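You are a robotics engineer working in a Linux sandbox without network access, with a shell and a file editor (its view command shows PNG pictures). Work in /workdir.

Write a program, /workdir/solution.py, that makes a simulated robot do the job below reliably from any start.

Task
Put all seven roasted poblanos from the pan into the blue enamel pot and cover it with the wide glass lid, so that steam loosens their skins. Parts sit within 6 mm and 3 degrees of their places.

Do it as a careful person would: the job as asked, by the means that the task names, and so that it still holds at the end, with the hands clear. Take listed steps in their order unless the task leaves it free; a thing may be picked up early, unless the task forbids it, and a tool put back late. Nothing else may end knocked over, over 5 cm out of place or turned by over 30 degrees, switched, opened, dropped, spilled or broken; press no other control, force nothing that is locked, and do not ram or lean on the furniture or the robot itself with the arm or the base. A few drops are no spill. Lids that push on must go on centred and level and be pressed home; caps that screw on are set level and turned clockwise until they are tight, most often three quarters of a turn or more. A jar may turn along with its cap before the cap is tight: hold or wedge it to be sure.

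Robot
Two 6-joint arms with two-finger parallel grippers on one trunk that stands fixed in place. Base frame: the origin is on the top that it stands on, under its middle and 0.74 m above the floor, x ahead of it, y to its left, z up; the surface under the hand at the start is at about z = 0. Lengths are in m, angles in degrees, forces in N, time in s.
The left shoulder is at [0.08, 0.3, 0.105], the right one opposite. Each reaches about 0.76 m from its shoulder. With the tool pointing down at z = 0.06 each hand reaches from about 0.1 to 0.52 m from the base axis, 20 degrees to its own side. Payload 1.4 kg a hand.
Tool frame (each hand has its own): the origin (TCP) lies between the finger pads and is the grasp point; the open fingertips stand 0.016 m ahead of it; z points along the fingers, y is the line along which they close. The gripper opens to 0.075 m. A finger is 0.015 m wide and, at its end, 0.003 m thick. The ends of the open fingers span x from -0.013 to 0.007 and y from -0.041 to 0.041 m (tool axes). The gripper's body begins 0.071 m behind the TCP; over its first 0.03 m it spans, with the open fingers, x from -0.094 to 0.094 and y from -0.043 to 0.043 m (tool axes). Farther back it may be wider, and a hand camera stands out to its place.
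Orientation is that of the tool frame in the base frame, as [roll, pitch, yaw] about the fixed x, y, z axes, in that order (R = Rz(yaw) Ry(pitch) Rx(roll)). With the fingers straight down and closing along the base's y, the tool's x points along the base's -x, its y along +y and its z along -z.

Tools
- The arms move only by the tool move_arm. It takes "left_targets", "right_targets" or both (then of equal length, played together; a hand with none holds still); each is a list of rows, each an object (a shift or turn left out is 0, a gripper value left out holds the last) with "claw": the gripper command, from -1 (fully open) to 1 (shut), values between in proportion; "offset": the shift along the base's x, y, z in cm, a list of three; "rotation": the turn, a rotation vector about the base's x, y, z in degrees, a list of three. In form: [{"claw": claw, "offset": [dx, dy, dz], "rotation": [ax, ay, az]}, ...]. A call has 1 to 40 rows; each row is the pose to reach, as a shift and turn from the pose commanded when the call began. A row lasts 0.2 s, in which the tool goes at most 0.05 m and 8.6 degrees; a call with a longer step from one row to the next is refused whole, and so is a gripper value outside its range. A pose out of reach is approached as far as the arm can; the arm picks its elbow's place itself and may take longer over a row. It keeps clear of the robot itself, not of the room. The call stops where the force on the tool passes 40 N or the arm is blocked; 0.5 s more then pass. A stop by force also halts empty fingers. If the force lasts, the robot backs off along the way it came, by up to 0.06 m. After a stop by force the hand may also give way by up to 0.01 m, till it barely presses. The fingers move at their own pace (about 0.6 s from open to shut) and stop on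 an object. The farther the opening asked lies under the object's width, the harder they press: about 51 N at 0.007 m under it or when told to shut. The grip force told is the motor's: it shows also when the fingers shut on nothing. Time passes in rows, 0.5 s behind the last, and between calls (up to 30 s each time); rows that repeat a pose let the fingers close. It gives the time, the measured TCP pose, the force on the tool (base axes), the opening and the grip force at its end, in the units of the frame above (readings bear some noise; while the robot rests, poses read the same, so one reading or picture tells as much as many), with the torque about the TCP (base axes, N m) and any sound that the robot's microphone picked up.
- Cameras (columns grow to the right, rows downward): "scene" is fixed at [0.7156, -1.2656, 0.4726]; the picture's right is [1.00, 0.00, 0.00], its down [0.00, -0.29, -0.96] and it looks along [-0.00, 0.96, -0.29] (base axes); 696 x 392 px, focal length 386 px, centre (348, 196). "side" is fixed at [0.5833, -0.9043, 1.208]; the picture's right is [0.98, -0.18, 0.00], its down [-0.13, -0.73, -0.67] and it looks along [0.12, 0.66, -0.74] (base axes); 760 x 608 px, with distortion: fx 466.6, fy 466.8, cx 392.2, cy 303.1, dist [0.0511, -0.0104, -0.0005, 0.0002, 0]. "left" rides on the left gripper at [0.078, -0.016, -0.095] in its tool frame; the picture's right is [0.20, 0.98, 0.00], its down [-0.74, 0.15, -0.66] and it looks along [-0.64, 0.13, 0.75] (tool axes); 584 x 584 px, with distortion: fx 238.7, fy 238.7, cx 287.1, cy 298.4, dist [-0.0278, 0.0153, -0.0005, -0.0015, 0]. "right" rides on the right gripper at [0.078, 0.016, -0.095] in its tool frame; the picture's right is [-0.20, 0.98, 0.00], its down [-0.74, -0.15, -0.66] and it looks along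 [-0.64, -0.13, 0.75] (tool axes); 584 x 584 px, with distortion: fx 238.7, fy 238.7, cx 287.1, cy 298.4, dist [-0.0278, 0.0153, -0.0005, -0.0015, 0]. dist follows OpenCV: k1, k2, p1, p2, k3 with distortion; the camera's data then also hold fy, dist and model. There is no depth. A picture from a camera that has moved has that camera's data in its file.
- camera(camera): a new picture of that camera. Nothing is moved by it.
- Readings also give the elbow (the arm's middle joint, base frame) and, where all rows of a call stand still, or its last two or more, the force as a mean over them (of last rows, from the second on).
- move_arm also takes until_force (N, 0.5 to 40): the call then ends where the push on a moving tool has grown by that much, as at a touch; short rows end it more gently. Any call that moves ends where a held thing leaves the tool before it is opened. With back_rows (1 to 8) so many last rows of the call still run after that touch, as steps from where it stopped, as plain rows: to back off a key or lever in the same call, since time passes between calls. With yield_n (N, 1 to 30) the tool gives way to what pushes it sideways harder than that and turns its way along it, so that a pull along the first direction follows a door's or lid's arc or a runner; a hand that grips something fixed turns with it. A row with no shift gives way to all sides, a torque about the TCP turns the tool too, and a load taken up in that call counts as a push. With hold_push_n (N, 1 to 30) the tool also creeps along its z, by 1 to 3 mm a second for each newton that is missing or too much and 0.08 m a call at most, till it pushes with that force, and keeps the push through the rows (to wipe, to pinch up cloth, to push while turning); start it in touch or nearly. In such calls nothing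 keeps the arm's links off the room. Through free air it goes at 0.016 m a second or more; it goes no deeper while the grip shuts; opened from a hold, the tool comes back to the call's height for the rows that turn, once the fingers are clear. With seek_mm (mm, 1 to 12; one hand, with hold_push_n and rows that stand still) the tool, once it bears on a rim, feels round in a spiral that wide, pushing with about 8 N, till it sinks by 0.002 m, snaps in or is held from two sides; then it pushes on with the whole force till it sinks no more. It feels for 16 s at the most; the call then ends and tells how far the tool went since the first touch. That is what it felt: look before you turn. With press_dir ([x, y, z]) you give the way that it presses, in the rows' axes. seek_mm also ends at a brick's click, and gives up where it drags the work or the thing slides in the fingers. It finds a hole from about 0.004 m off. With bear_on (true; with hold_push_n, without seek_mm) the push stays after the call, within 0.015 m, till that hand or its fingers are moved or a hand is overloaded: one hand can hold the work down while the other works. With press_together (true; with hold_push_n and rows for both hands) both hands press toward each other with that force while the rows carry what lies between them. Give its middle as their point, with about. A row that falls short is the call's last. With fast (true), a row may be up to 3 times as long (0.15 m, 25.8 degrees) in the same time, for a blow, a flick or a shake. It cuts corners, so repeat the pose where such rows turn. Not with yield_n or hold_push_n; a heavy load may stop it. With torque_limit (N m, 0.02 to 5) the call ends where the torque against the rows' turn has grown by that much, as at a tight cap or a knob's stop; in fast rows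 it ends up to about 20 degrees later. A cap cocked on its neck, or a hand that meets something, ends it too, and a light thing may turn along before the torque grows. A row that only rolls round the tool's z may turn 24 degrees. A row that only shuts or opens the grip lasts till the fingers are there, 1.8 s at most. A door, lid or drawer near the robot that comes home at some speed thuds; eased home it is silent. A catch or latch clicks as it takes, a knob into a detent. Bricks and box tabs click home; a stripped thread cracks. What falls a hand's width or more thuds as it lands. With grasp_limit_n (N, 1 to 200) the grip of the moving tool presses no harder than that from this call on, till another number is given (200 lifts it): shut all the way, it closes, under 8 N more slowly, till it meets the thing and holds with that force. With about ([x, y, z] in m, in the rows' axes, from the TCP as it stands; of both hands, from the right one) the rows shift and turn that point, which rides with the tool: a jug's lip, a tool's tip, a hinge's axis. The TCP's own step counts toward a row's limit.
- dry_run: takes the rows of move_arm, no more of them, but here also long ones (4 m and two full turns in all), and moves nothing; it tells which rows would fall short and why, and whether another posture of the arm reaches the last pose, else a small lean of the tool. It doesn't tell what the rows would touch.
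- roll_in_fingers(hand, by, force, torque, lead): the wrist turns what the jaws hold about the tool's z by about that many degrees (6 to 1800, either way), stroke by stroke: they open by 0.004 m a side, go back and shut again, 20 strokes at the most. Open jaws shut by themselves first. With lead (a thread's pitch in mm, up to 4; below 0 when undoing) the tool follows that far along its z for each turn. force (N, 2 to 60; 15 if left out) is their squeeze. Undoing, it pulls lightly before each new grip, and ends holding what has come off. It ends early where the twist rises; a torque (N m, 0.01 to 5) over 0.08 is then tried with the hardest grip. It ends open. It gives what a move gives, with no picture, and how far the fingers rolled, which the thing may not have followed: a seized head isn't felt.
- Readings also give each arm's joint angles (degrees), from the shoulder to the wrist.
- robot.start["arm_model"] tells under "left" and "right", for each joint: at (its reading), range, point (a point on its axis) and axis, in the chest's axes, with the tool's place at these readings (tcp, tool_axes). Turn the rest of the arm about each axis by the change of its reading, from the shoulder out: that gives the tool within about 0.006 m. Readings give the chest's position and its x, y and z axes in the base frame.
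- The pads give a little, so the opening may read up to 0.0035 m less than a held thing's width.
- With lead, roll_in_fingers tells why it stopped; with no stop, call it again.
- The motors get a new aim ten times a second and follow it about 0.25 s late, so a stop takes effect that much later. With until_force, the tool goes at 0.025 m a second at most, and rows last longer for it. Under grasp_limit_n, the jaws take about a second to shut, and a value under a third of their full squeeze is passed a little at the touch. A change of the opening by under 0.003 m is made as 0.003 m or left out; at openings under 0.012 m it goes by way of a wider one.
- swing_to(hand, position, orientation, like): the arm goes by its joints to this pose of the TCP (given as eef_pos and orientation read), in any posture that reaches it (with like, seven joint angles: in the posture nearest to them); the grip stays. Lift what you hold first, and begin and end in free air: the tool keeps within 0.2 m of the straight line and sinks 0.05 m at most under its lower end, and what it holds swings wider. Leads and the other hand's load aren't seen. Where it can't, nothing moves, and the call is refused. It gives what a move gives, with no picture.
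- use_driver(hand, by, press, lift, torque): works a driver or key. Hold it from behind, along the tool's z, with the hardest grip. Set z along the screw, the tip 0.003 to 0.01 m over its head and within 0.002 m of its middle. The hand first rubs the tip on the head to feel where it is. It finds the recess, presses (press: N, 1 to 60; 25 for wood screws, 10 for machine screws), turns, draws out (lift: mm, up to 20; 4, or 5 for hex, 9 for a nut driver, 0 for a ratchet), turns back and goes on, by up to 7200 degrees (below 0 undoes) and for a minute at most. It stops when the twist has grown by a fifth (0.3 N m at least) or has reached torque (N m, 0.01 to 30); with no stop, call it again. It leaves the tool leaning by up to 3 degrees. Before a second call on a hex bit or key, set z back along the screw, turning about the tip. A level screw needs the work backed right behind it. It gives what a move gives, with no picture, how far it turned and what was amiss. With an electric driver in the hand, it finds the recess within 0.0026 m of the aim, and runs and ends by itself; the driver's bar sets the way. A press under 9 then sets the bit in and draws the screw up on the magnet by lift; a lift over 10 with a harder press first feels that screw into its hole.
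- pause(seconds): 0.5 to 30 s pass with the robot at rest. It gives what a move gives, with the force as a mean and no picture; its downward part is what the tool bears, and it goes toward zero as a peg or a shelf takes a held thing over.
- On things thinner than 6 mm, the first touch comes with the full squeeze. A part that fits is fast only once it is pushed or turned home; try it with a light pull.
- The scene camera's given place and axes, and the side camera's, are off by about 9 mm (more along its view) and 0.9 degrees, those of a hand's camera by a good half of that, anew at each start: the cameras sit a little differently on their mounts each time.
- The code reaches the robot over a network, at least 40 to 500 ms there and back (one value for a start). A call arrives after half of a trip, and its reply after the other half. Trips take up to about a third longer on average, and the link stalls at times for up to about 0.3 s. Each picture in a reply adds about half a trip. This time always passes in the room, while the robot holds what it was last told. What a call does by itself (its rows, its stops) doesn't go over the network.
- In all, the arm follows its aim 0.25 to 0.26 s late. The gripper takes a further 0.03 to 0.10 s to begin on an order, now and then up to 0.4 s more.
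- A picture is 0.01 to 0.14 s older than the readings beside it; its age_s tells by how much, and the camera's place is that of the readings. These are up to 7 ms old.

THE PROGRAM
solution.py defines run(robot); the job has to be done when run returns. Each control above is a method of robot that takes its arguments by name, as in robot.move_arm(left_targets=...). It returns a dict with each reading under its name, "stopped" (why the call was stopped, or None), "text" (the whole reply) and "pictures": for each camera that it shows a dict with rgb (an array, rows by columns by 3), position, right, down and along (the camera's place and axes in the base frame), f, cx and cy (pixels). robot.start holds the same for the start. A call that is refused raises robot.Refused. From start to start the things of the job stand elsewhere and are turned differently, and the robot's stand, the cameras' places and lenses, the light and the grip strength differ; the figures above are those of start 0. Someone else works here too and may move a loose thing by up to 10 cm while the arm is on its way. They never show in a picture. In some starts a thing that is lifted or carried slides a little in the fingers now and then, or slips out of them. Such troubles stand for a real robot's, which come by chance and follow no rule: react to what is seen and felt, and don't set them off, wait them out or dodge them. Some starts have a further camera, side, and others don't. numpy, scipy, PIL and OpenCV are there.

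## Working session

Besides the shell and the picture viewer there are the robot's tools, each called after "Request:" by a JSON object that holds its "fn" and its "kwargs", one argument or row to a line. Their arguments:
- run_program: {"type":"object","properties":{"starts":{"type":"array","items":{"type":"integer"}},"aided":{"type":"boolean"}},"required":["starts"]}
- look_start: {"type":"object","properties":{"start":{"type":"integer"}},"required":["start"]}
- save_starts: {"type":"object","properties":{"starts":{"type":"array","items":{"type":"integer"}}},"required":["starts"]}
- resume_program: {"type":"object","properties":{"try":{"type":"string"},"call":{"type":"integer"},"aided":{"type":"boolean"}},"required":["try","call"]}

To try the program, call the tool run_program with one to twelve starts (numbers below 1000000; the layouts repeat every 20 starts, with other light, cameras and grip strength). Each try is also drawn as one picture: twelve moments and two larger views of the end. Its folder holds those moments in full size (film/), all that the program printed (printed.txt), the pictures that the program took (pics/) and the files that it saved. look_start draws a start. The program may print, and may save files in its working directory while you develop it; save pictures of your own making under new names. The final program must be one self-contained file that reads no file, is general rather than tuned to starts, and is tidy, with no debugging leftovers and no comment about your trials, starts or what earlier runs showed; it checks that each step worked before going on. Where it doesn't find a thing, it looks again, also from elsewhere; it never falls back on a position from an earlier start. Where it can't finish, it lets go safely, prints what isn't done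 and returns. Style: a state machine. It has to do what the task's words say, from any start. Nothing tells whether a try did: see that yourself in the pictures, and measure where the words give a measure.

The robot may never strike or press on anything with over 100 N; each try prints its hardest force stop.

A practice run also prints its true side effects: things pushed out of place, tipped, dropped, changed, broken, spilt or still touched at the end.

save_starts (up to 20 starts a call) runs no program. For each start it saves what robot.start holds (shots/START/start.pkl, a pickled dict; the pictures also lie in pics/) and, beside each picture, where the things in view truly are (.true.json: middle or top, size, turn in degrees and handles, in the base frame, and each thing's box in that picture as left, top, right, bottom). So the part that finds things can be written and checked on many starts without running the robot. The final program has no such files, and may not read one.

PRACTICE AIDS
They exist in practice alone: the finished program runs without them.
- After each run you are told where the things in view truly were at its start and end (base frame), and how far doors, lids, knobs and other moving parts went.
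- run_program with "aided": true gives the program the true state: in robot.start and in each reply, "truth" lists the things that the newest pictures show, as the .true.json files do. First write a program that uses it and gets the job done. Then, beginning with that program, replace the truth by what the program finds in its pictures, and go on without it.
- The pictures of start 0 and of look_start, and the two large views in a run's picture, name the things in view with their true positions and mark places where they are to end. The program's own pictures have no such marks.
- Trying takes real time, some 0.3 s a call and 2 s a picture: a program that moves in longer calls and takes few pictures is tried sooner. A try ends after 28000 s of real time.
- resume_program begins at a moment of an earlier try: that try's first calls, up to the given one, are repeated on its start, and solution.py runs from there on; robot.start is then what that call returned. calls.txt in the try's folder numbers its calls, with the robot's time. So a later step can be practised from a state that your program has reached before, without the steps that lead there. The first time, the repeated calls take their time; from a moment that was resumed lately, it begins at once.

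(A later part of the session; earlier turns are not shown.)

Request:
{"fn": "run_program", "kwargs": {
  "starts": [3,5,9,7,10,16],
  "aided": true
}}

```text
start 3: the program ran to its end; ended at 691 s after 356 calls; force stops 0; side effects: none; picture: runs/017_start3/film.png
truly, at the start (base frame, m): blue enamel pot middle [0.286, 0.088, 0.055], turned 180.0 degrees; roasted poblano middle [0.452, -0.197, 0.021], turned -156.0 degrees; roasted poblano middle [0.376, -0.182, 0.021], turned 13.0 degrees; roasted poblano middle [0.296, -0.197, 0.021], turned -159.0 degrees; roasted poblano middle [0.216, -0.197, 0.021], turned -169.0 degrees; roasted poblano middle [0.42, -0.323, 0.021], turned 28.0 degrees; roasted poblano middle [0.333, -0.339, 0.021], turned -170.0 degrees; roasted poblano middle [0.251, -0.323, 0.021], turned 23.0 degrees; wide glass lid middle [0.331, 0.428, 0.03], turned 86.0 degrees; roasting pan middle [0.335, -0.261, 0.007], turned 90.0 degrees; mill spindle middle [0.205, -0.498, 0.098], turned 90.0 degrees; spindle block middle [0.205, -0.52, 0.019], turned 90.0 degrees; crank washer middle [0.205, -0.548, 0.039], turned 90.0 degrees; clay dish middle [0.06, -0.505, 0.019], turned 90.0 degrees; nylon bush middle [0.145, -0.602, 0.012], turned 90.0 degrees
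truly, at the end (base frame, m): blue enamel pot middle [0.277, 0.123, 0.055], turned 178.0 degrees; roasted poblano middle [0.265, 0.048, 0.021], turned -37.0 degrees; roasted poblano middle [0.296, 0.155, 0.021], turned -25.0 degrees; roasted poblano middle [0.203, 0.072, 0.027], turned 55.0 degrees; roasted poblano middle [0.332, 0.092, 0.021], turned -153.0 degrees; roasted poblano middle [0.248, 0.197, 0.021], turned -53.0 degrees; roasted poblano middle [0.21, 0.124, 0.021], turned -124.0 degrees; roasted poblano middle [0.359, 0.157, 0.021], turned -145.0 degrees; wide glass lid middle [0.278, 0.124, 0.132], turned 21.0 degrees; roasting pan middle [0.338, -0.262, 0.007], turned 89.0 degrees
{'find_pot': 1, 'approach': 24, 'survey': 12, 'recover': 6, 'make_room': 1, 'find_lid': 1, 'take_lid': 1, 'seat_lid': 1} in 8 covered True t 691.0

start 5: the program ran to its end; ended at 948 s after 478 calls; force stops 0; side effects: none; picture: runs/017_start5/film.png
truly, at the start (base frame, m): blue enamel pot middle [0.35, 0.08, 0.055], turned 165.0 degrees; roasted poblano middle [0.488, -0.191, 0.021], turned -155.0 degrees; roasted poblano middle [0.412, -0.175, 0.021], turned 13.0 degrees; roasted poblano middle [0.332, -0.191, 0.021], turned -158.0 degrees; roasted poblano middle [0.252, -0.191, 0.021], turned -168.0 degrees; roasted poblano middle [0.456, -0.317, 0.021], turned 28.0 degrees; roasted poblano middle [0.37, -0.333, 0.021], turned -169.0 degrees; roasted poblano middle [0.287, -0.318, 0.021], turned 23.0 degrees; wide glass lid middle [0.374, 0.427, 0.03], turned 89.0 degrees; roasting pan middle [0.371, -0.255, 0.007], turned 90.0 degrees; mill spindle middle [0.255, -0.498, 0.098], turned 90.0 degrees; spindle block middle [0.255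, -0.52, 0.019], turned 90.0 degrees; clay dish middle [0.11, -0.505, 0.019], turned 90.0 degrees; nylon bush middle [0.195, -0.602, 0.012], turned 90.0 degrees; feed worm middle [0.205, -0.665, 0.017], turned 90.0 degrees; corn husk tamale middle [0.301, 0.152, -0.284], turned 90.0 degrees
truly, at the end (base frame, m): blue enamel pot middle [0.354, 0.108, 0.055], turned 164.0 degrees; roasted poblano middle [0.429, 0.093, 0.021], turned -16.0 degrees; roasted poblano middle [0.296, 0.052, 0.021], turned -4.0 degrees; roasted poblano middle [0.397, 0.159, 0.021], turned -7.0 degrees; roasted poblano middle [0.363, 0.049, 0.021], turned 158.0 degrees; roasted poblano middle [0.313, 0.127, 0.021], turned 69.0 degrees; roasted poblano middle [0.342, 0.192, 0.021], turned -82.0 degrees; roasted poblano middle [0.369, 0.112, 0.035], turned 67.0 degrees; wide glass lid middle [0.355, 0.107, 0.132], turned 36.0 degrees; roasting pan middle [0.362, -0.295, 0.007], turned 82.0 degrees
{'find_pot': 1, 'approach': 35, 'survey': 18, 'recover': 12, 'make_room': 1, 'find_lid': 1, 'take_lid': 1, 'seat_lid': 1} in 7 covered True t 947.1

start 9: the program ran to its end; ended at 581 s after 327 calls; force stops 0; side effects: poblano was dropped, not set down; poblano was dropped, not set down; poblano was dropped, not set down; picture: runs/017_start9/film.png
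truly, at the start (base frame, m): blue enamel pot middle [0.4, -0.02, 0.055], turned 165.0 degrees; roasted poblano middle [0.541, -0.293, 0.021], turned -156.0 degrees; roasted poblano middle [0.465, -0.277, 0.021], turned 13.0 degrees; roasted poblano middle [0.385, -0.292, 0.021], turned -159.0 degrees; roasted poblano middle [0.305, -0.292, 0.021], turned -169.0 degrees; roasted poblano middle [0.508, -0.419, 0.021], turned 28.0 degrees; roasted poblano middle [0.422, -0.434, 0.021], turned -170.0 degrees; roasted poblano middle [0.339, -0.419, 0.021], turned 23.0 degrees; wide glass lid middle [0.437, 0.326, 0.03], turned 95.0 degrees; roasting pan middle [0.424, -0.357, 0.007], turned 90.0 degrees; mill spindle middle [0.305, -0.598, 0.098], turned 90.0 degrees; spindle block middle [0.305, -0.62, 0.019], turned 90.0 degrees; crank washer middle [0.305, -0.648, 0.039], turned 90.0 degrees; clay dish middle [0.16, -0.605, 0.019], turned 90.0 degrees; slotted divider middle [0.369, 0.27, -0.31], turned 90.0 degrees; slotted divider middle [0.333, 0.27, -0.31], turned 90.0 degrees
truly, at the end (base frame, m): blue enamel pot middle [0.4, -0.02, 0.055], turned 165.0 degrees; roasted poblano middle [0.362, 0.024, 0.016], turned -69.0 degrees; roasted poblano middle [0.453, 0.005, 0.021], turned 75.0 degrees; roasted poblano middle [0.393, 0.07, 0.021], turned 106.0 degrees; roasted poblano middle [0.312, 0.003, 0.046], turned -26.0 degrees; roasted poblano middle [0.343, -0.058, 0.017], turned -110.0 degrees; roasted poblano middle [0.443, -0.071, 0.024], turned 62.0 degrees; roasted poblano middle [0.391, -0.048, 0.021], turned 34.0 degrees; wide glass lid middle [0.4, -0.02, 0.132], turned 50.0 degrees; roasting pan middle [0.418, -0.357, 0.007], turned 90.0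 degrees; mill spindle middle [0.305, -0.598, 0.098], turned 90.0 degrees; spindle block middle [0.305, -0.62, 0.019], turned 90.0 degrees; crank washer middle [0.305, -0.648, 0.039], turned 90.0 degrees; clay dish middle [0.16, -0.605, 0.019], turned 90.0 degrees
stop: emul row 5 (right hand): the held thing left t
stop: grasp row 2 (right hand): the held thing left t
{'find_pot': 1, 'approach': 19, 'survey': 9, 'recover': 5, 'find_lid': 1, 'take_lid': 1, 'seat_lid': 1} in 7 covered True t 581.1

start 7: the program ran to its end; ended at 553 s after 284 calls; force stops 0; side effects: none; picture: runs/017_start7/film.png
truly, at the start (base frame, m): blue enamel pot middle [0.4, 0.13, 0.055], turned 165.0 degrees; roasted poblano middle [0.547, -0.141, 0.021], turned -156.0 degrees; roasted poblano middle [0.471, -0.124, 0.021], turned 12.0 degrees; roasted poblano middle [0.391, -0.138, 0.021], turned -159.0 degrees; roasted poblano middle [0.311, -0.137, 0.021], turned -169.0 degrees; roasted poblano middle [0.513, -0.267, 0.021], turned 27.0 degrees; roasted poblano middle [0.426, -0.28, 0.021], turned -170.0 degrees; roasted poblano middle [0.344, -0.264, 0.021], turned 22.0 degrees; wide glass lid middle [0.444, 0.472, 0.03], turned 95.0 degrees; roasting pan middle [0.429, -0.203, 0.007], turned 89.0 degrees; mill spindle middle [0.305, -0.448, 0.098], turned 90.0 degrees; spindle block middle [0.305, -0.47, 0.019], turned 90.0 degrees; crank washer middle [0.305, -0.498, 0.039], turned 90.0 degrees; clay dish middle [0.16, -0.455, 0.019], turned 90.0 degrees; nylon bush middle [0.245, -0.552, 0.012], turned 90.0 degrees; wing nut middle [0.325, -0.6, 0.01], turned -170.0 degrees
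truly, at the end (base frame, m): blue enamel pot middle [0.405, 0.189, 0.055], turned 166.0 degrees; roasted poblano middle [0.344, 0.23, 0.035], turned -104.0 degrees; roasted poblano middle [0.398, 0.22, 0.021], turned -112.0 degrees; roasted poblano middle [0.469, 0.258, 0.021], turned -89.0 degrees; roasted poblano middle [0.409, 0.129, 0.021], turned -180.0 degrees; roasted poblano middle [0.483, 0.203, 0.021], turned 98.0 degrees; roasted poblano middle [0.344, 0.164, 0.021], turned -36.0 degrees; roasted poblano middle [0.46, 0.154, 0.025], turned 15.0 degrees; wide glass lid middle [0.404, 0.189, 0.132], turned 51.0 degrees; roasting pan middle [0.429, -0.199, 0.007], turned 89.0 degrees
{'find_pot': 2, 'approach': 18, 'survey': 20, 'recover': 2, 'make_room': 2, 'find_lid': 1, 'take_lid': 1, 'seat_lid': 1} in 7 covered True t 552.2

start 10: the program ran to its end; ended at 1566 s after 795 calls; force stops 0; side effects: none; picture: runs/017_start10/film.png
truly, at the start (base frame, m): blue enamel pot middle [0.26, 0.036, 0.055], turned 6.0 degrees; roasted poblano middle [0.483, -0.238, 0.021], turned -156.0 degrees; roasted poblano middle [0.407, -0.222, 0.021], turned 12.0 degrees; roasted poblano middle [0.326, -0.236, 0.021], turned -159.0 degrees; roasted poblano middle [0.247, -0.235, 0.021], turned -169.0 degrees; roasted poblano middle [0.449, -0.364, 0.021], turned 27.0 degrees; roasted poblano middle [0.362, -0.378, 0.021], turned -170.0 degrees; roasted poblano middle [0.28, -0.362, 0.021], turned 22.0 degrees; wide glass lid middle [0.405, 0.371, 0.03], turned 92.0 degrees; roasting pan middle [0.365, -0.301, 0.007], turned 89.0 degrees; mill spindle middle [0.255, -0.548, 0.098], turned 90.0 degrees; spindle block middle [0.255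, -0.57, 0.019], turned 90.0 degrees; crank washer middle [0.255, -0.598, 0.039], turned 90.0 degrees; clay dish middle [0.11, -0.555, 0.019], turned 90.0 degrees; nylon bush middle [0.195, -0.652, 0.012], turned 90.0 degrees; wing nut middle [0.275, -0.7, 0.01], turned -170.0 degrees
truly, at the end (base frame, m): blue enamel pot middle [0.252, 0.076, 0.055], turned 5.0 degrees; roasted poblano middle [0.327, 0.132, 0.025], turned -120.0 degrees; roasted poblano middle [0.258, 0.139, 0.021], turned 78.0 degrees; roasted poblano middle [0.319, 0.023, 0.021], turned -9.0 degrees; roasted poblano middle [0.288, 0.069, 0.021], turned 138.0 degrees; roasted poblano middle [0.189, 0.066, 0.021], turned 60.0 degrees; roasted poblano middle [0.234, 0.006, 0.021], turned -61.0 degrees; roasted poblano middle [0.212, 0.115, 0.021], turned 69.0 degrees; wide glass lid middle [0.252, 0.078, 0.132], turned 36.0 degrees; roasting pan middle [0.357, -0.344, 0.007], turned 85.0 degrees
stop: carry row 4 (right hand): the held thing left t
stop: carry row 4 (right hand): the held thing left t
stop: carry row 3 (right hand): the held thing left t
stop: carry row 4 (right hand): the held thing left t
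stop: carry row 4 (right hand): the held thing left t
stop: carry row 3 (right hand): the held thing left t
stop: carry row 3 (right hand): the held thing left t
stop: carry row 4 (right hand): the held thing left t
stop: carry row 3 (right hand): the held thing left t
stop: carry row 4 (right hand): the held thing left t
stop: carry row 3 (right hand): the held thing left t
stop: carry row 4 (right hand): the held thing left t
stop: carry row 3 (right hand): the held thing left t
stop: carry row 3 (right hand): the held thing left t
stop: carry row 4 (right hand): the held thing left t
{'find_pot': 1, 'approach': 53, 'survey': 28, 'recover': 20, 'make_room': 1, 'find_lid': 1, 'take_lid': 1, 'seat_lid': 1} in 8 covered True t 1565.4

start 16: the program ran to its end; ended at 556 s after 258 calls; force stops 0; side effects: none; picture: runs/017_start16/film.png
truly, at the start (base frame, m): blue enamel pot middle [0.258, -0.005, 0.055], turned 175.0 degrees; roasted poblano middle [0.492, -0.279, 0.021], turned -154.0 degrees; roasted poblano middle [0.415, -0.265, 0.021], turned 14.0 degrees; roasted poblano middle [0.336, -0.282, 0.021], turned -157.0 degrees; roasted poblano middle [0.256, -0.284, 0.021], turned -167.0 degrees; roasted poblano middle [0.463, -0.406, 0.021], turned 29.0 degrees; roasted poblano middle [0.376, -0.423, 0.021], turned -168.0 degrees; roasted poblano middle [0.293, -0.41, 0.021], turned 24.0 degrees; wide glass lid middle [0.365, 0.323, 0.03], turned 95.0 degrees; roasting pan middle [0.377, -0.346, 0.007], turned 91.0 degrees; mill spindle middle [0.255, -0.598, 0.098], turned 90.0 degrees; spindle block middle [0.255, -0.62, 0.019], turned 90.0 degrees; crank washer middle [0.255, -0.648, 0.039], turned 90.0 degrees; slotted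 divider middle [0.319, 0.27, -0.31], turned 90.0 degrees; clay dish middle [0.11, -0.605, 0.019], turned 90.0 degrees; slotted divider middle [0.283, 0.27, -0.31], turned 90.0 degrees
truly, at the end (base frame, m): blue enamel pot middle [0.264, 0.06, 0.055], turned 175.0 degrees; roasted poblano middle [0.219, 0.133, 0.025], turned -73.0 degrees; roasted poblano middle [0.371, 0.062, 0.027], turned -167.0 degrees; roasted poblano middle [0.288, 0.078, 0.021], turned -112.0 degrees; roasted poblano middle [0.335, 0.013, 0.021], turned -167.0 degrees; roasted poblano middle [0.202, 0.062, 0.021], turned 64.0 degrees; roasted poblano middle [0.254, -0.008, 0.021], turned -50.0 degrees; roasted poblano middle [0.32, 0.128, 0.021], turned 79.0 degrees; wide glass lid middle [0.264, 0.06, 0.132], turned 41.0 degrees; roasting pan middle [0.377, -0.352, 0.007], turned 93.0 degrees
{'find_pot': 1, 'approach': 16, 'survey': 9, 'recover': 1, 'make_room': 2, 'find_lid': 1, 'take_lid': 1, 'seat_lid': 1} in 7 covered True t 555.0
```

```bash
cd /workdir/dev; python summ.py 017 | sed 's/ (right hand): the held thing left the tool; th[ a-z]*//g; s/watch_pot.*//; s/(r[-+][0-9])//g'; python ditch.py 017
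```

```text
017_start10 find_pot s regrasp recover s G490/11.0 z27 G489/11.5 z48 G493/11.3 z53 G482/10.6 z68 s G484/10.4 z63 G486/12.0 z84 s s make_room s regrasp recover s G493/11.1 recover s G368/8.8 <<row 4>> recover s G368/8.2 <<row 4>> recover s G277/8.9 <<row 3>> recover s G372/8.3 <<row 4>> recover s G319/8.0 <<row 4>> recover s G279/8.0 <<row 3>> recover s G290/8.5 <<row 3>> recover s G363/9.7 <<row 4>> recover s G288/8.5 <<row 3>> recover s G346/9.9 <<row 4>> recover s G356/8.3 <<row 3>> recover s G361/8.7 <<row 4>> recover s G255/8.5 <<row 3>> recover s G290/8.0 recover s G274/8.2 <<row 3>> recover s G360/8.1 <<row 4>> recover s G293/8.2 recover s G483/10.4 z83 s s s 
017_start16 find_pot s regrasp (thud) recover s G486/9.4 z35 G467/11.3 z56 G490/9.2 z56 G491/10.7 z75 make_room G479/8.5 z89 s G490/10.2 z104 s s make_room s F13! F16! F20! G478/10.4 z95 s s s 
017_start3 find_pot s regrasp (thud) recover s G493/11.0 z46 G483/9.9 z57 G490/10.6 z59 G483/10.5 z67 G490/11.0 z79 s G486/10.1 z91 make_room s G419/7.5 recover s regrasp recover s G486/10.4 recover s G493/9.5 recover s G496/10.4 recover s G483/11.0 z71 s s s 
017_start5 find_pot s regrasp (thud) recover s G493/9.4 z44 G484/10.7 z55 G484/9.2 z54 G480/9.6 z64 G488/9.8 z86 G491/10.0 z90 make_room s G319/10.1 recover s s regrasp recover s G491/9.9 recover s G495/9.7 recover s G499/9.2 recover s G493/9.7 recover s regrasp recover s regrasp recover s G491/10.1 recover s G499/10.8 recover s G495/10.6 recover s G502/10.7 z72 s s s 
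017_start7 find_pot s regrasp (thud) recover s G486/11.9 z57 G486/12.3 z51 G486/11.5 z85 G486/9.3 z78 regrasp recover s G475/10.4 z96 G483/11.1 z83 s make_room s s s s s s s s s s s s make_room find_pot s G464/10.4 z99 s s s 
017_start9 find_pot s regrasp recover s G490/10.3 z52 <<row 5>> regrasp recover s G490/10.7 z31 regrasp (thud) recover s G481/10.6 z52 regrasp recover s G461/9.7 z70 G481/9.9 z66 <<row 2>> regrasp recover s G476/9.4 z88 G502/10.3 z67 s s s 
7_start10
   9 ['grasp24', 'EMUL'] ['r163 az-83 z17 t90 y-65'] rim 187
   14 ['grasp12'] ['r163 az-83 z17 t90 y-75'] rim 187
   22 ['grasp0'] ['r163 az-83 z17 t90 y-73'] rim 187
   23 ['release'] ['r163 az-83 z17 t90 y-75'] rim 187
   26 ['grasp0'] ['r163 az-83 z17 t90 y-71'] rim 187
   31 ['grasp0'] ['r163 az-83 z17 t90 y-70'] rim 187
   32 ['release'] ['r163 az-83 z17 t90 y-69'] rim 187
   36 ['release'] ['r163 az-83 z17 t90 y-61'] rim 187
   39 ['make_room'] ['r204 az-82 z17 t90 y-62'] rim 227
   43 ['grasp10'] ['r209 az-82 z17 t90 y-61'] rim 232
   47 ['grasp0'] ['r216 az-80 z17 t90 y-60'] rim 238
   51 ['grasp0'] ['r226 az-81 z17 t90 y-64'] rim 250
   55 ['grasp0'] ['r232 az-81 z17 t90 y-71'] rim 255
   59 ['grasp0'] ['r231 az-80 z17 t90 y-74'] rim 257
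   63 ['grasp0'] ['r231 az-80 z17 t90 y-71'] rim 256
   67 ['grasp0'] ['r233 az-80 z17 t90 y-73'] rim 260
   71 ['grasp0'] ['r232 az-79 z17 t90 y-75'] rim 260
   75 ['grasp0'] ['r234 az-79 z17 t90 y-74'] rim 262
   79 ['grasp0'] [] rim 263
   83 ['grasp0'] [] rim 267
   91 ['grasp0'] [] rim 268
   95 ['grasp0'] [] rim 267
   99 ['grasp0'] [] rim 271
   107 ['grasp0'] [] rim 270
   115 ['grasp0'] [] rim 273
   119 ['grasp0'] [] rim 270
7_start16
   8 ['grasp0', 'EMUL'] ['r163 az-98 z17 t90 y22'] rim 191
   12 ['grasp0'] ['r163 az-98 z17 t90 y51'] rim 191
   13 ['release'] ['r163 az-98 z17 t90 y38'] rim 191
   17 ['release'] ['r163 az-98 z17 t90 y-2'] rim 191
   21 ['grasp0'] ['r163 az-98 z17 t90 y-84'] rim 191
   22 ['release'] ['r163 az-98 z17 t90 y-86'] rim 191
   25 ['grasp0'] ['r163 az-98 z17 t90 y-82'] rim 191
   26 ['release'] ['r163 az-98 z17 t90 y-83'] rim 191
   27 ['make_room'] ['r203 az-98 z17 t90 y-85'] rim 231
   30 ['grasp0'] ['r203 az-98 z17 t90 y-84'] rim 231
   41 ['make_room'] ['r228 az-98 z17 t90 y-84'] rim 256
   45 ['grasp0'] [] rim 262
17_start3
   7 ['grasp0', 'EMUL'] ['r174 az-76 z17 t90 y-53'] rim 199
   35 ['make_room'] ['r211 az-76 z17 t90 y-53'] rim 234
   39 ['grasp0'] ['r222 az-74 z17 t90 y-57'] rim 237
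   43 ['grasp0'] ['r229 az-73 z17 t90 y-63'] rim 244
   47 ['grasp0'] ['r226 az-72 z17 t90 y-58'] rim 241
   52 ['grasp0'] ['r228 az-70 z17 t90 y-58'] rim 238
   56 ['grasp0'] ['r227 az-69 z17 t90 y-60'] rim 237
   60 ['grasp0'] [] rim 235
17_start5
   7 ['grasp0', 'EMUL'] ['r167 az-102 z21 t94 y-80'] rim 186
   11 ['grasp0'] ['r167 az-102 z21 t95 y-79'] rim 186
   12 ['release'] ['r167 az-102 z21 t94 y-79'] rim 186
   19 ['grasp0'] ['r167 az-102 z21 t94 y-80'] rim 186
   31 ['grasp0'] ['r167 az-102 z21 t94 y-80'] rim 187
   33 ['make_room'] ['r193 az-100 z17 t90 y-76'] rim 215
   37 ['grasp10'] ['r190 az-98 z17 t90 y-56'] rim 218
   42 ['grasp0'] ['r190 az-98 z17 t90 y-61'] rim 218
   46 ['grasp10'] ['r197 az-97 z17 t90 y-61'] rim 222
   50 ['grasp0'] ['r203 az-95 z17 t90 y-76'] rim 229
   54 ['grasp0'] ['r208 az-93 z17 t90 y-78'] rim 235
   58 ['grasp0'] ['r216 az-92 z17 t90 y-62'] rim 241
   62 ['grasp0'] ['r228 az-91 z17 t90 y-67'] rim 253
   66 ['grasp0'] ['r231 az-90 z17 t90 y-67'] rim 257
   70 ['grasp0'] ['r231 az-89 z17 t90 y-64'] rim 255
   74 ['grasp0'] ['r230 az-88 z17 t90 y-66'] rim 255
   78 ['grasp0'] ['r230 az-85 z17 t90 y-68'] rim 255
   82 ['grasp0'] [] rim 253
17_start7
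   7 ['grasp0', 'EMUL'] ['r158 az-94 z19 t104 y-75'] rim 183
   39 ['make_room'] ['r179 az-95 z12 t94 y-55'] rim 214
   53 ['make_room'] ['r207 az-96 z12 t94 y-55'] rim 242
   58 ['grasp0'] [] rim 238
17_start9
   15 ['grasp12'] [] rim 186
   31 ['grasp0', 'EMUL'] ['r216 az-85 z18 t102 y-111'] rim 186
   35 ['grasp21'] [] rim 188
   51 ['grasp0'] [] rim 187
```

```bash
cd /workdir/dev && ls -la && cat build.sh && wc -l p*.py && cat p0_const.py p1_geom.py p2_fit.py
```

```text
total 18228
drwxr-xr-x 2 agent agent    4096 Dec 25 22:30 .
drwxr-xr-x 8 agent agent    4096 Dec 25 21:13 ..
-rw-r--r-- 1 agent agent 4011402 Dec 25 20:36 all_left.png
-rw-r--r-- 1 agent agent 4470686 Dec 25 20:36 all_right.png
-rw-r--r-- 1 agent agent 4066409 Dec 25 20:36 all_scene.png
-rw-r--r-- 1 agent agent 3996545 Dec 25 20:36 all_side.png
-rw-r--r-- 1 agent agent    1624 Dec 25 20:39 base0.py
-rwxr-xr-x 1 agent agent     307 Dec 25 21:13 build.sh
-rw-r--r-- 1 agent agent    2057 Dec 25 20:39 cam0.py
-rw-r--r-- 1 agent agent    2881 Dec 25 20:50 collect1.py
-rw-r--r-- 1 agent agent     545 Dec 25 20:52 crop.py
-rw-r--r-- 1 agent agent    1375 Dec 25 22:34 ditch.py
-rw-r--r-- 1 agent agent    2515 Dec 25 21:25 exp1.py
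-rw-r--r-- 1 agent agent    1095 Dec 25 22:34 exp2.py
-rw-r--r-- 1 agent agent     818 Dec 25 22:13 exp3.py
-rw-r--r-- 1 agent agent     221 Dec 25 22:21 exp4.py
-rw-r--r-- 1 agent agent     313 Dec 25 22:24 exp5.py
-rw-r--r-- 1 agent agent   64229 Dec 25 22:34 final.py
-rw-r--r-- 1 agent agent    1838 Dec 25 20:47 findview.py
-rw-r--r-- 1 agent agent    1435 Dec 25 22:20 grips.py
-rw-r--r-- 1 agent agent    2240 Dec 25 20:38 kin.py
-rw-r--r-- 1 agent agent    1376 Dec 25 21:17 lib.py
-rw-r--r-- 1 agent agent     989 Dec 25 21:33 moved.py
-rw-r--r-- 1 agent agent    2446 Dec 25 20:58 o5.txt
-rw-r--r-- 1 agent agent    9341 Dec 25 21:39 old_p5.txt
-rw-r--r-- 1 agent agent   19735 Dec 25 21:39 old_p6.txt
-rw-r--r-- 1 agent agent     885 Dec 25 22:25 p0_const.py
-rw-r--r-- 1 agent agent    7370 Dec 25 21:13 p1_geom.py
-rw-r--r-- 1 agent agent    5907 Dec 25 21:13 p2_fit.py
-rw-r--r-- 1 agent agent    4095 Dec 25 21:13 p3_shapes.py
-rw-r--r-- 1 agent agent   11658 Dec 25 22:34 p4_find.py
-rw-r--r-- 1 agent agent   11407 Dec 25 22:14 p5_arm.py
-rw-r--r-- 1 agent agent   22907 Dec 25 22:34 p6_job.py
-rw-r--r-- 1 agent agent     523 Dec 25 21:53 potmv.py
-rw-r--r-- 1 agent agent     614 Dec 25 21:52 regr.py
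-rw-r--r-- 1 agent agent     437 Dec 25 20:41 show.py
-rw-r--r-- 1 agent agent    1420 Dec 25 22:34 summ.py
-rw-r--r-- 1 agent agent     200 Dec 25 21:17 sv.py
-rw-r--r-- 1 agent agent     485 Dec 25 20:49 t1.py
-rw-r--r-- 1 agent agent   10133 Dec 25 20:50 t2.py
-rw-r--r-- 1 agent agent   15499 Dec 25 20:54 t3.py
-rw-r--r-- 1 agent agent    1433 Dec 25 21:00 t4.py
-rw-r--r-- 1 agent agent    1426 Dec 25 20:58 t5.py
-rw-r--r-- 1 agent agent    1236 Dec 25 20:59 t6.py
-rw-r--r-- 1 agent agent     344 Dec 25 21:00 t7.py
-rw-r--r-- 1 agent agent    2524 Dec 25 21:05 t8.py
-rw-r--r-- 1 agent agent    1194 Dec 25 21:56 t_cov.py
-rw-r--r-- 1 agent agent     554 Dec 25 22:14 t_gain.py
-rw-r--r-- 1 agent agent    1101 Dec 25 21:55 t_m.py
-rw-r--r-- 1 agent agent    2705 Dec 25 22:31 t_m2.py
-rw-r--r-- 1 agent agent     822 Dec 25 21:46 t_rel.py
-rw-r--r-- 1 agent agent     718 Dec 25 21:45 t_sv.py
-rw-r--r-- 1 agent agent    1163 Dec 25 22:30 t_sv2.py
-rw-r--r-- 1 agent agent     609 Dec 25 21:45 t_vp.py
-rw-r--r-- 1 agent agent  791197 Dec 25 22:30 v.png
-rw-r--r-- 1 agent agent  954939 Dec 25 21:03 v2.png
-rw-r--r-- 1 agent agent    4010 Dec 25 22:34 wrap.py
#!/bin/bash
cd /workdir/dev; cat p0_const.py p1_geom.py p2_fit.py p3_shapes.py p4_find.py p5_arm.py p6_job.py > final.py
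if [ "$1" = final ]; then cp final.py ../solution.py; else cat final.py wrap.py > ../solution.py; fi
python -m py_compile ../solution.py && python -m pyflakes final.py 2>/dev/null; true
   23 p0_const.py
  181 p1_geom.py
  131 p2_fit.py
   86 p3_shapes.py
  237 p4_find.py
  227 p5_arm.py
  467 p6_job.py
   10 potmv.py
 1362 total
"""Puts seven poblanos from the pan into the blue pot and covers it with the glass lid.

The right hand carries the poblanos. The left hand sets the lid on while the right hand's camera
watches. Everything is found with the hand cameras. Lengths are in metres, angles in radians.
"""
from collections import Counter
from itertools import product

import cv2
import numpy as np
from scipy import ndimage
from scipy.optimize import least_squares
from scipy.spatial.transform import Rotation

POBLANOS = 7
PAN_FLOOR, POBLANO_MIDDLE, POBLANO_TOP = 0.004, 0.02, 0.037
POT_RADIUS, POT_HEIGHT, HANDLE_REACH = 0.142, 0.110, 0.178
LID_RADIUS, BAND_HEIGHT, SEAT_HEIGHT = 0.145, 0.0118, 0.102
KNOB_RADIUS, KNOB_HEIGHT = 0.0195, 0.052
OPEN_WIDTH, FINGERTIP, TRUNK_REACH = 0.075, 0.016, 0.12
GENTLE_GRIP, FIRM_GRIP = 13, 200
POBLANO_TRAVEL, LID_TRAVEL = 0.185, 0.207
UP = np.array([0.0, 0.0, 1.0])


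# ---------------------------------------------------------------- geometry

def turn(rotvec):
    return Rotation.from_rotvec(rotvec).as_matrix()


def turn_between(start, end):
    return Rotation.from_matrix(end @ start.T).as_rotvec()


def unit(v):
    return v / np.maximum(np.linalg.norm(v, axis=-1, keepdims=True), 1e-12)


def heading(angle):
    return np.array([np.cos(angle), np.sin(angle), 0.0])


def wrapped(angle, period=2 * np.pi):
    return (angle + period / 2) % period - period / 2


def apart(a, b):
    """Distance as seen from above."""
    return np.linalg.norm(np.asarray(a)[..., :2] - np.asarray(b)[..., :2], axis=-1)


def at_height(point, height):
    return np.array([point[0], point[1], height])


def circle(centre, radius, height, count=12):
    return at_height(centre, height) + radius * np.array([heading(2 * np.pi * i / count) for i in range(count)])


def fingers_down(yaw):
    """Tool axes with the fingers straight down and the camera facing `yaw`."""
    return turn(yaw * UP) @ np.diag([-1.0, 1.0, -1.0])


def leant(axes, lean, toward):
    """Tool axes tipped so that the fingers point more to the side `toward`."""
    return turn(lean * np.cross(heading(toward), UP)) @ axes


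def facing(axes):
    return np.arctan2(axes[1, 1], axes[0, 1]) - np.pi / 2


class View:
    """A picture and the camera that took it."""

    def __init__(self, rgb, eye, axes, matrix, dist, hidden=None):
        self.rgb, self.eye, self.axes, self.matrix, self.dist = rgb, eye, axes, matrix, dist
        self.hidden = np.zeros(rgb.shape[:2], np.uint8) if hidden is None else hidden

    @classmethod
    def of(cls, picture):
        axes = np.array([picture["right"], picture["down"], picture["along"]], float).T
        matrix = np.array([[picture["f"], 0, picture["cx"]],
                           [0, picture.get("fy", picture["f"]), picture["cy"]], [0, 0, 1.0]])
        return cls(np.asarray(picture["rgb"]), np.array(picture["position"], float),
                   Rotation.from_matrix(axes).as_matrix(), matrix,
                   np.array(picture.get("dist", np.zeros(5)), float))

    def placed(self, eye, axes):
        return View(self.rgb, eye, axes, self.matrix, self.dist, self.hidden)

    def without(self, mask):
        return View(self.rgb, self.eye, self.axes, self.matrix, self.dist, self.hidden | mask)

    def project(self, points):
        """Pixels of points; those behind or far beside the camera land far outside."""
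        local = (np.asarray(points) - self.eye) @ self.axes
        depth = np.maximum(local[..., 2], 1e-6)
        x, y = local[..., 0] / depth, local[..., 1] / depth
        r2 = x * x + y * y
        lost = r2 > 4.0
        r2 = np.minimum(r2, 4.0)
        k1, k2, p1, p2, k3 = self.dist
        radial = 1 + r2 * (k1 + r2 * (k2 + r2 * k3))
        pixels = np.stack([x * radial + 2 * p1 * x * y + p2 * (r2 + 2 * x * x),
                           y * radial + p1 * (r2 + 2 * y * y) + 2 * p2 * x * y], -1)
        pixels = pixels * np.diag(self.matrix)[:2] + self.matrix[:2, 2]
        pixels[lost] = -5000.0
        return pixels

    def rays(self, pixels):
        flat = cv2.undistortPoints(np.asarray(pixels, float).reshape(-1, 1, 2), self.matrix, self.dist)
        flat = flat.reshape(-1, 2)
        return unit(np.c_[flat, np.ones(len(flat))] @ self.axes.T)

    def inside(self, pixels, border=0):
        rows, cols = self.rgb.shape[:2]
        return ((pixels[..., 0] >= border) & (pixels[..., 0] <= cols - 1 - border)
                & (pixels[..., 1] >= border) & (pixels[..., 1] <= rows - 1 - border))


def sample(image, pixels, outside=None):
    """Values of an image at a two-dimensional grid of pixels."""
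    grid = np.ascontiguousarray(pixels, np.float32)
    if outside is None:
        return cv2.remap(image, grid, None, cv2.INTER_LINEAR, borderMode=cv2.BORDER_REPLICATE)
    return cv2.remap(image, grid, None, cv2.INTER_LINEAR, borderMode=cv2.BORDER_CONSTANT,
                     borderValue=outside)


class Chain:
    """Kinematics of one arm's six joints.

    `skew` (about the three wrist axes) and `rise` say how the tool truly lies against its readings.
    """

    MARGIN = np.radians(3.5)
    STRAIGHT_ELBOW = np.radians(34)

    def __init__(self, start, side):
        model = start["arm_model"][side]
        self.used = [i for i, (low, high) in enumerate(model["range"]) if high > low]
        chest = np.array(start["chest position"], float)
        self.home = np.radians(model["at"])[self.used]
        self.points = np.array(model["point"])[self.used] + chest
        self.axes = unit(np.array(model["axis"])[self.used])
        self.tcp = np.array(model["tcp"]) + chest
        self.tool = Rotation.from_matrix(np.array(model["tool_axes"]).T).as_matrix()
        limits = np.radians(model["range"])[self.used].T
        self.low, self.high = limits[0] + self.MARGIN, limits[1] - self.MARGIN
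        self.low[2] = self.STRAIGHT_ELBOW
        self.skew, self.rise = np.zeros(3), 0.0

    def links(self, joints):
        turned, shift = np.eye(3), np.zeros(3)
        points, axes = [], []
        for point, axis, step in zip(self.points, self.axes, turn(self.axes * (joints - self.home)[:, None])):
            points.append(turned @ point + shift)
            axes.append(turned @ axis)
            shift = shift + turned @ (point - step @ point)
            turned = turned @ step
        return (turned @ self.tcp + shift + self.rise * UP, turn(self.skew @ axes[3:]) @ turned @ self.tool,
                np.array(points), np.array(axes))

    def pose(self, joints):
        return self.links(joints)[:2]

    def bearing(self, point):
        return np.arctan2(point[1] - self.points[0, 1], point[0] - self.points[0, 0])

    def solve(self, position, axes, seed=None, free=False):
        """Joints for a pose, or None if it is out of reach. `free` ignores the joints' limits."""
        if seed is None:
            seed = self.seed(position, axes)
        joints = np.array(seed, float)
        for _ in range(40):
            at, tool, points, joint_axes = self.links(joints)
            error = np.r_[position - at, 0.2 * turn_between(tool, axes)]
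            if np.linalg.norm(error) < 2e-5:
                break
            jacobian = np.vstack([np.cross(joint_axes, at - points).T, 0.2 * joint_axes.T])
            step = np.linalg.solve(jacobian.T @ jacobian + 2e-5 * np.eye(6), jacobian.T @ error)
            joints += step * min(1.0, 0.4 / np.abs(step).max())
            if joints[2] < 0.3:
                break
        if free:
            return joints
        joints[5] = wrapped(joints[5])
        within = np.all(joints >= self.low) and np.all(joints <= self.high)
        return joints if within and np.linalg.norm(error) < 1e-3 else None

    def seed(self, position, axes):
        bearing, up = self.bearing(position), np.sign(self.axes[0, 2])
        return np.array([up * bearing, 0.4, 1.3, 1.2, np.pi / 2, -up * wrapped(facing(axes) - bearing)])

    def leaning(self, position, axes):
        """Joints that reach a position with the least outward lean from the given axes, or None."""
        for lean in np.radians(np.arange(0, 56, 2.5)):
            joints = self.solve(position, leant(axes, lean, self.bearing(position)))
            if joints is not None:
                return joints
        return None


# ---------------------------------------------------------------- fitting outlines to edges

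def brightness(colour):
    return colour.mean(-1)


def blueness(colour):
    red, green, blue = np.moveaxis(colour, -1, 0)
    return (blue - np.maximum(red, green)) / (blue + 12.0)


def greenness(colour):
    return (colour[..., 1] - colour[..., 0]) / (colour[..., 1] + 12.0)


def ramp(value, low, high):
    return np.clip((value - low) / (high - low), 0.0, 1.0)


def dark_inside(inner, outer):
    return ramp(np.log((brightness(outer) + 8) / (brightness(inner) + 8)), 0.05, 0.45)


def blue_inside(inner, outer):
    return ramp(blueness(inner) - blueness(outer), 0.05, 0.3)


def blue_outside(inner, outer):
    return blue_inside(outer, inner)


def any_contrast(inner, outer):
    return ramp(np.linalg.norm(inner - outer, axis=-1) / (brightness(inner + outer) + 30), 0.02, 0.14)


def steel_inside(inner, outer):
    tinted = ramp(greenness(outer) - greenness(inner), 0.01, 0.08)
    return any_contrast(inner, outer) * ramp(blueness(inner), 0.3, 0.15) * (0.6 + 0.4 * tinted)


def steel_outside(inner, outer):
    return steel_inside(outer, inner)


def find_edges(view, pixels, normals, raters, reach):
    """Edges across an outline: for each its outline point, its distance in pixels and a rating."""
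    steps = np.arange(-reach - 3, reach + 3.01, 0.5)
    image = view.rgb.astype(np.float32)
    along = normals @ np.array([[0.0, 1.0], [-1.0, 0.0]])
    grid = pixels[:, None] + steps[:, None] * normals[:, None]
    profile = np.mean([sample(image, grid + k * along[:, None]) for k in (-1.5, -0.5, 0.5, 1.5)], axis=0)
    slope = np.linalg.norm(ndimage.gaussian_filter1d(profile, 1.5, axis=1, order=1), axis=2)
    left, middle, right = slope[:, 4:-6], slope[:, 5:-5], slope[:, 6:-4]
    point, step = np.nonzero((middle > left) & (middle >= right) & (middle > 0.8))
    left, middle, right = left[point, step], middle[point, step], right[point, step]
    step = step + 5
    distance = steps[step] + 0.25 * (left - right) / (left - 2 * middle + right)
    inner = profile[point, step - 3] + profile[point, step - 4]
    outer = profile[point, step + 3] + profile[point, step + 4]
    rating = np.zeros(len(point))
    for rater in set(raters):
        mine = raters[point] == rater
        rating[mine] = rater(inner[mine] / 2, outer[mine] / 2)
    good = (rating > 0.1) & view.inside(pixels[point] + distance[:, None] * normals[point], 2)
    return point[good], distance[good], rating[good]


def best_shift(slopes, prior, edges, width):
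    """The change of parameters that lays most outline points on edges, by sampling and reweighting."""
    point, distance, rating = edges
    count, size = slopes.shape
    rows = slopes[point]
    first = np.flatnonzero(np.r_[True, np.diff(point) > 0])

    def merit(shifts):
        fit = rating * np.exp(-0.5 * ((shifts @ rows.T - distance) / width) ** 2)
        return np.maximum.reduceat(fit, first, axis=1).sum(1) - 0.004 * count * ((shifts - prior) ** 2).sum(1)

    def polish(shift):
        for spread in (2.0, 1.5, 1.0, 1.0, 1.0):
            weight = 0.5 * rating * np.exp(-0.5 * ((rows @ shift - distance) / (spread * width)) ** 2)
            shift = np.linalg.solve((rows.T * weight) @ rows + np.eye(size), rows.T @ (weight * distance) + prior)
        return shift

    picks = np.random.default_rng(0).choice(len(point), (3000, size), p=rating ** 2 / (rating ** 2).sum())
    picked = rows[picks]
    guesses = np.linalg.solve(picked.transpose(0, 2, 1) @ picked + np.eye(size),
                              picked.transpose(0, 2, 1) @ distance[picks][..., None] + prior[:, None])[..., 0]
    leaders = guesses[np.argsort(-merit(guesses))[:12]]
    shifts = np.array([polish(shift) for shift in [np.zeros(size), *leaders]])
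    return shifts[np.argmax(merit(shifts))]


def fit_outline(views, outline, guess, spread, reach):
    """Fits the parameters of an outline to the edges in one or more pictures taken alike.

    `outline(parameters)` gives pixels, outward normals and an edge rater for each point.
    Returns the parameters, the share of the visible outline that lies on edges, and the share
    of the outline that is visible.
    """
    guess, spread = np.array(guess, float), np.array(spread, float)
    values = guess.copy()
    for stage_reach, width in ((reach, 1.5), (7, 0.9), (3, 0.7), (2, None)):
        pixels, normals, raters = outline(values)
        seen = views[0].inside(pixels, 3) & (sample(views[0].hidden, pixels[None], 1)[0] == 0)
        if seen.sum() < 15:
            return values, 0.0, 0.0
        found = [find_edges(view, pixels[seen], normals[seen], raters[seen], stage_reach) for view in views]
        point, distance, rating = (np.concatenate(part) for part in zip(*found))
        if len(point) < 15:
            return values, 0.0, seen.mean()
        if width is None:
            support = np.zeros(seen.sum())
            np.maximum.at(support, point, np.minimum(2 * rating, 1.0) * (np.abs(distance) < 1.2))
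            return values, support.mean(), seen.mean()
        slopes = np.array([((outline(values + 1e-3 * step)[0] - pixels) * normals).sum(1)[seen] / 1e-3
                           for step in np.diag(spread)]).T
        order = np.argsort(point, kind="stable")
        values = values + spread * best_shift(np.clip(slopes, -300, 300), (guess - values) / spread,
                                              (point[order], distance[order], rating[order]), width)


def projected(view, points, tangents, outward):
    """Pixels and outward picture normals of points on a curve."""
    pixels = view.project(points)
    along = unit(view.project(points + 1e-4 * tangents) - pixels)
    normals = along @ np.array([[0.0, 1.0], [-1.0, 0.0]])
    side = np.sign(((view.project(points + 1e-4 * outward) - pixels) * normals).sum(1))
    return pixels, normals * side[:, None]
```

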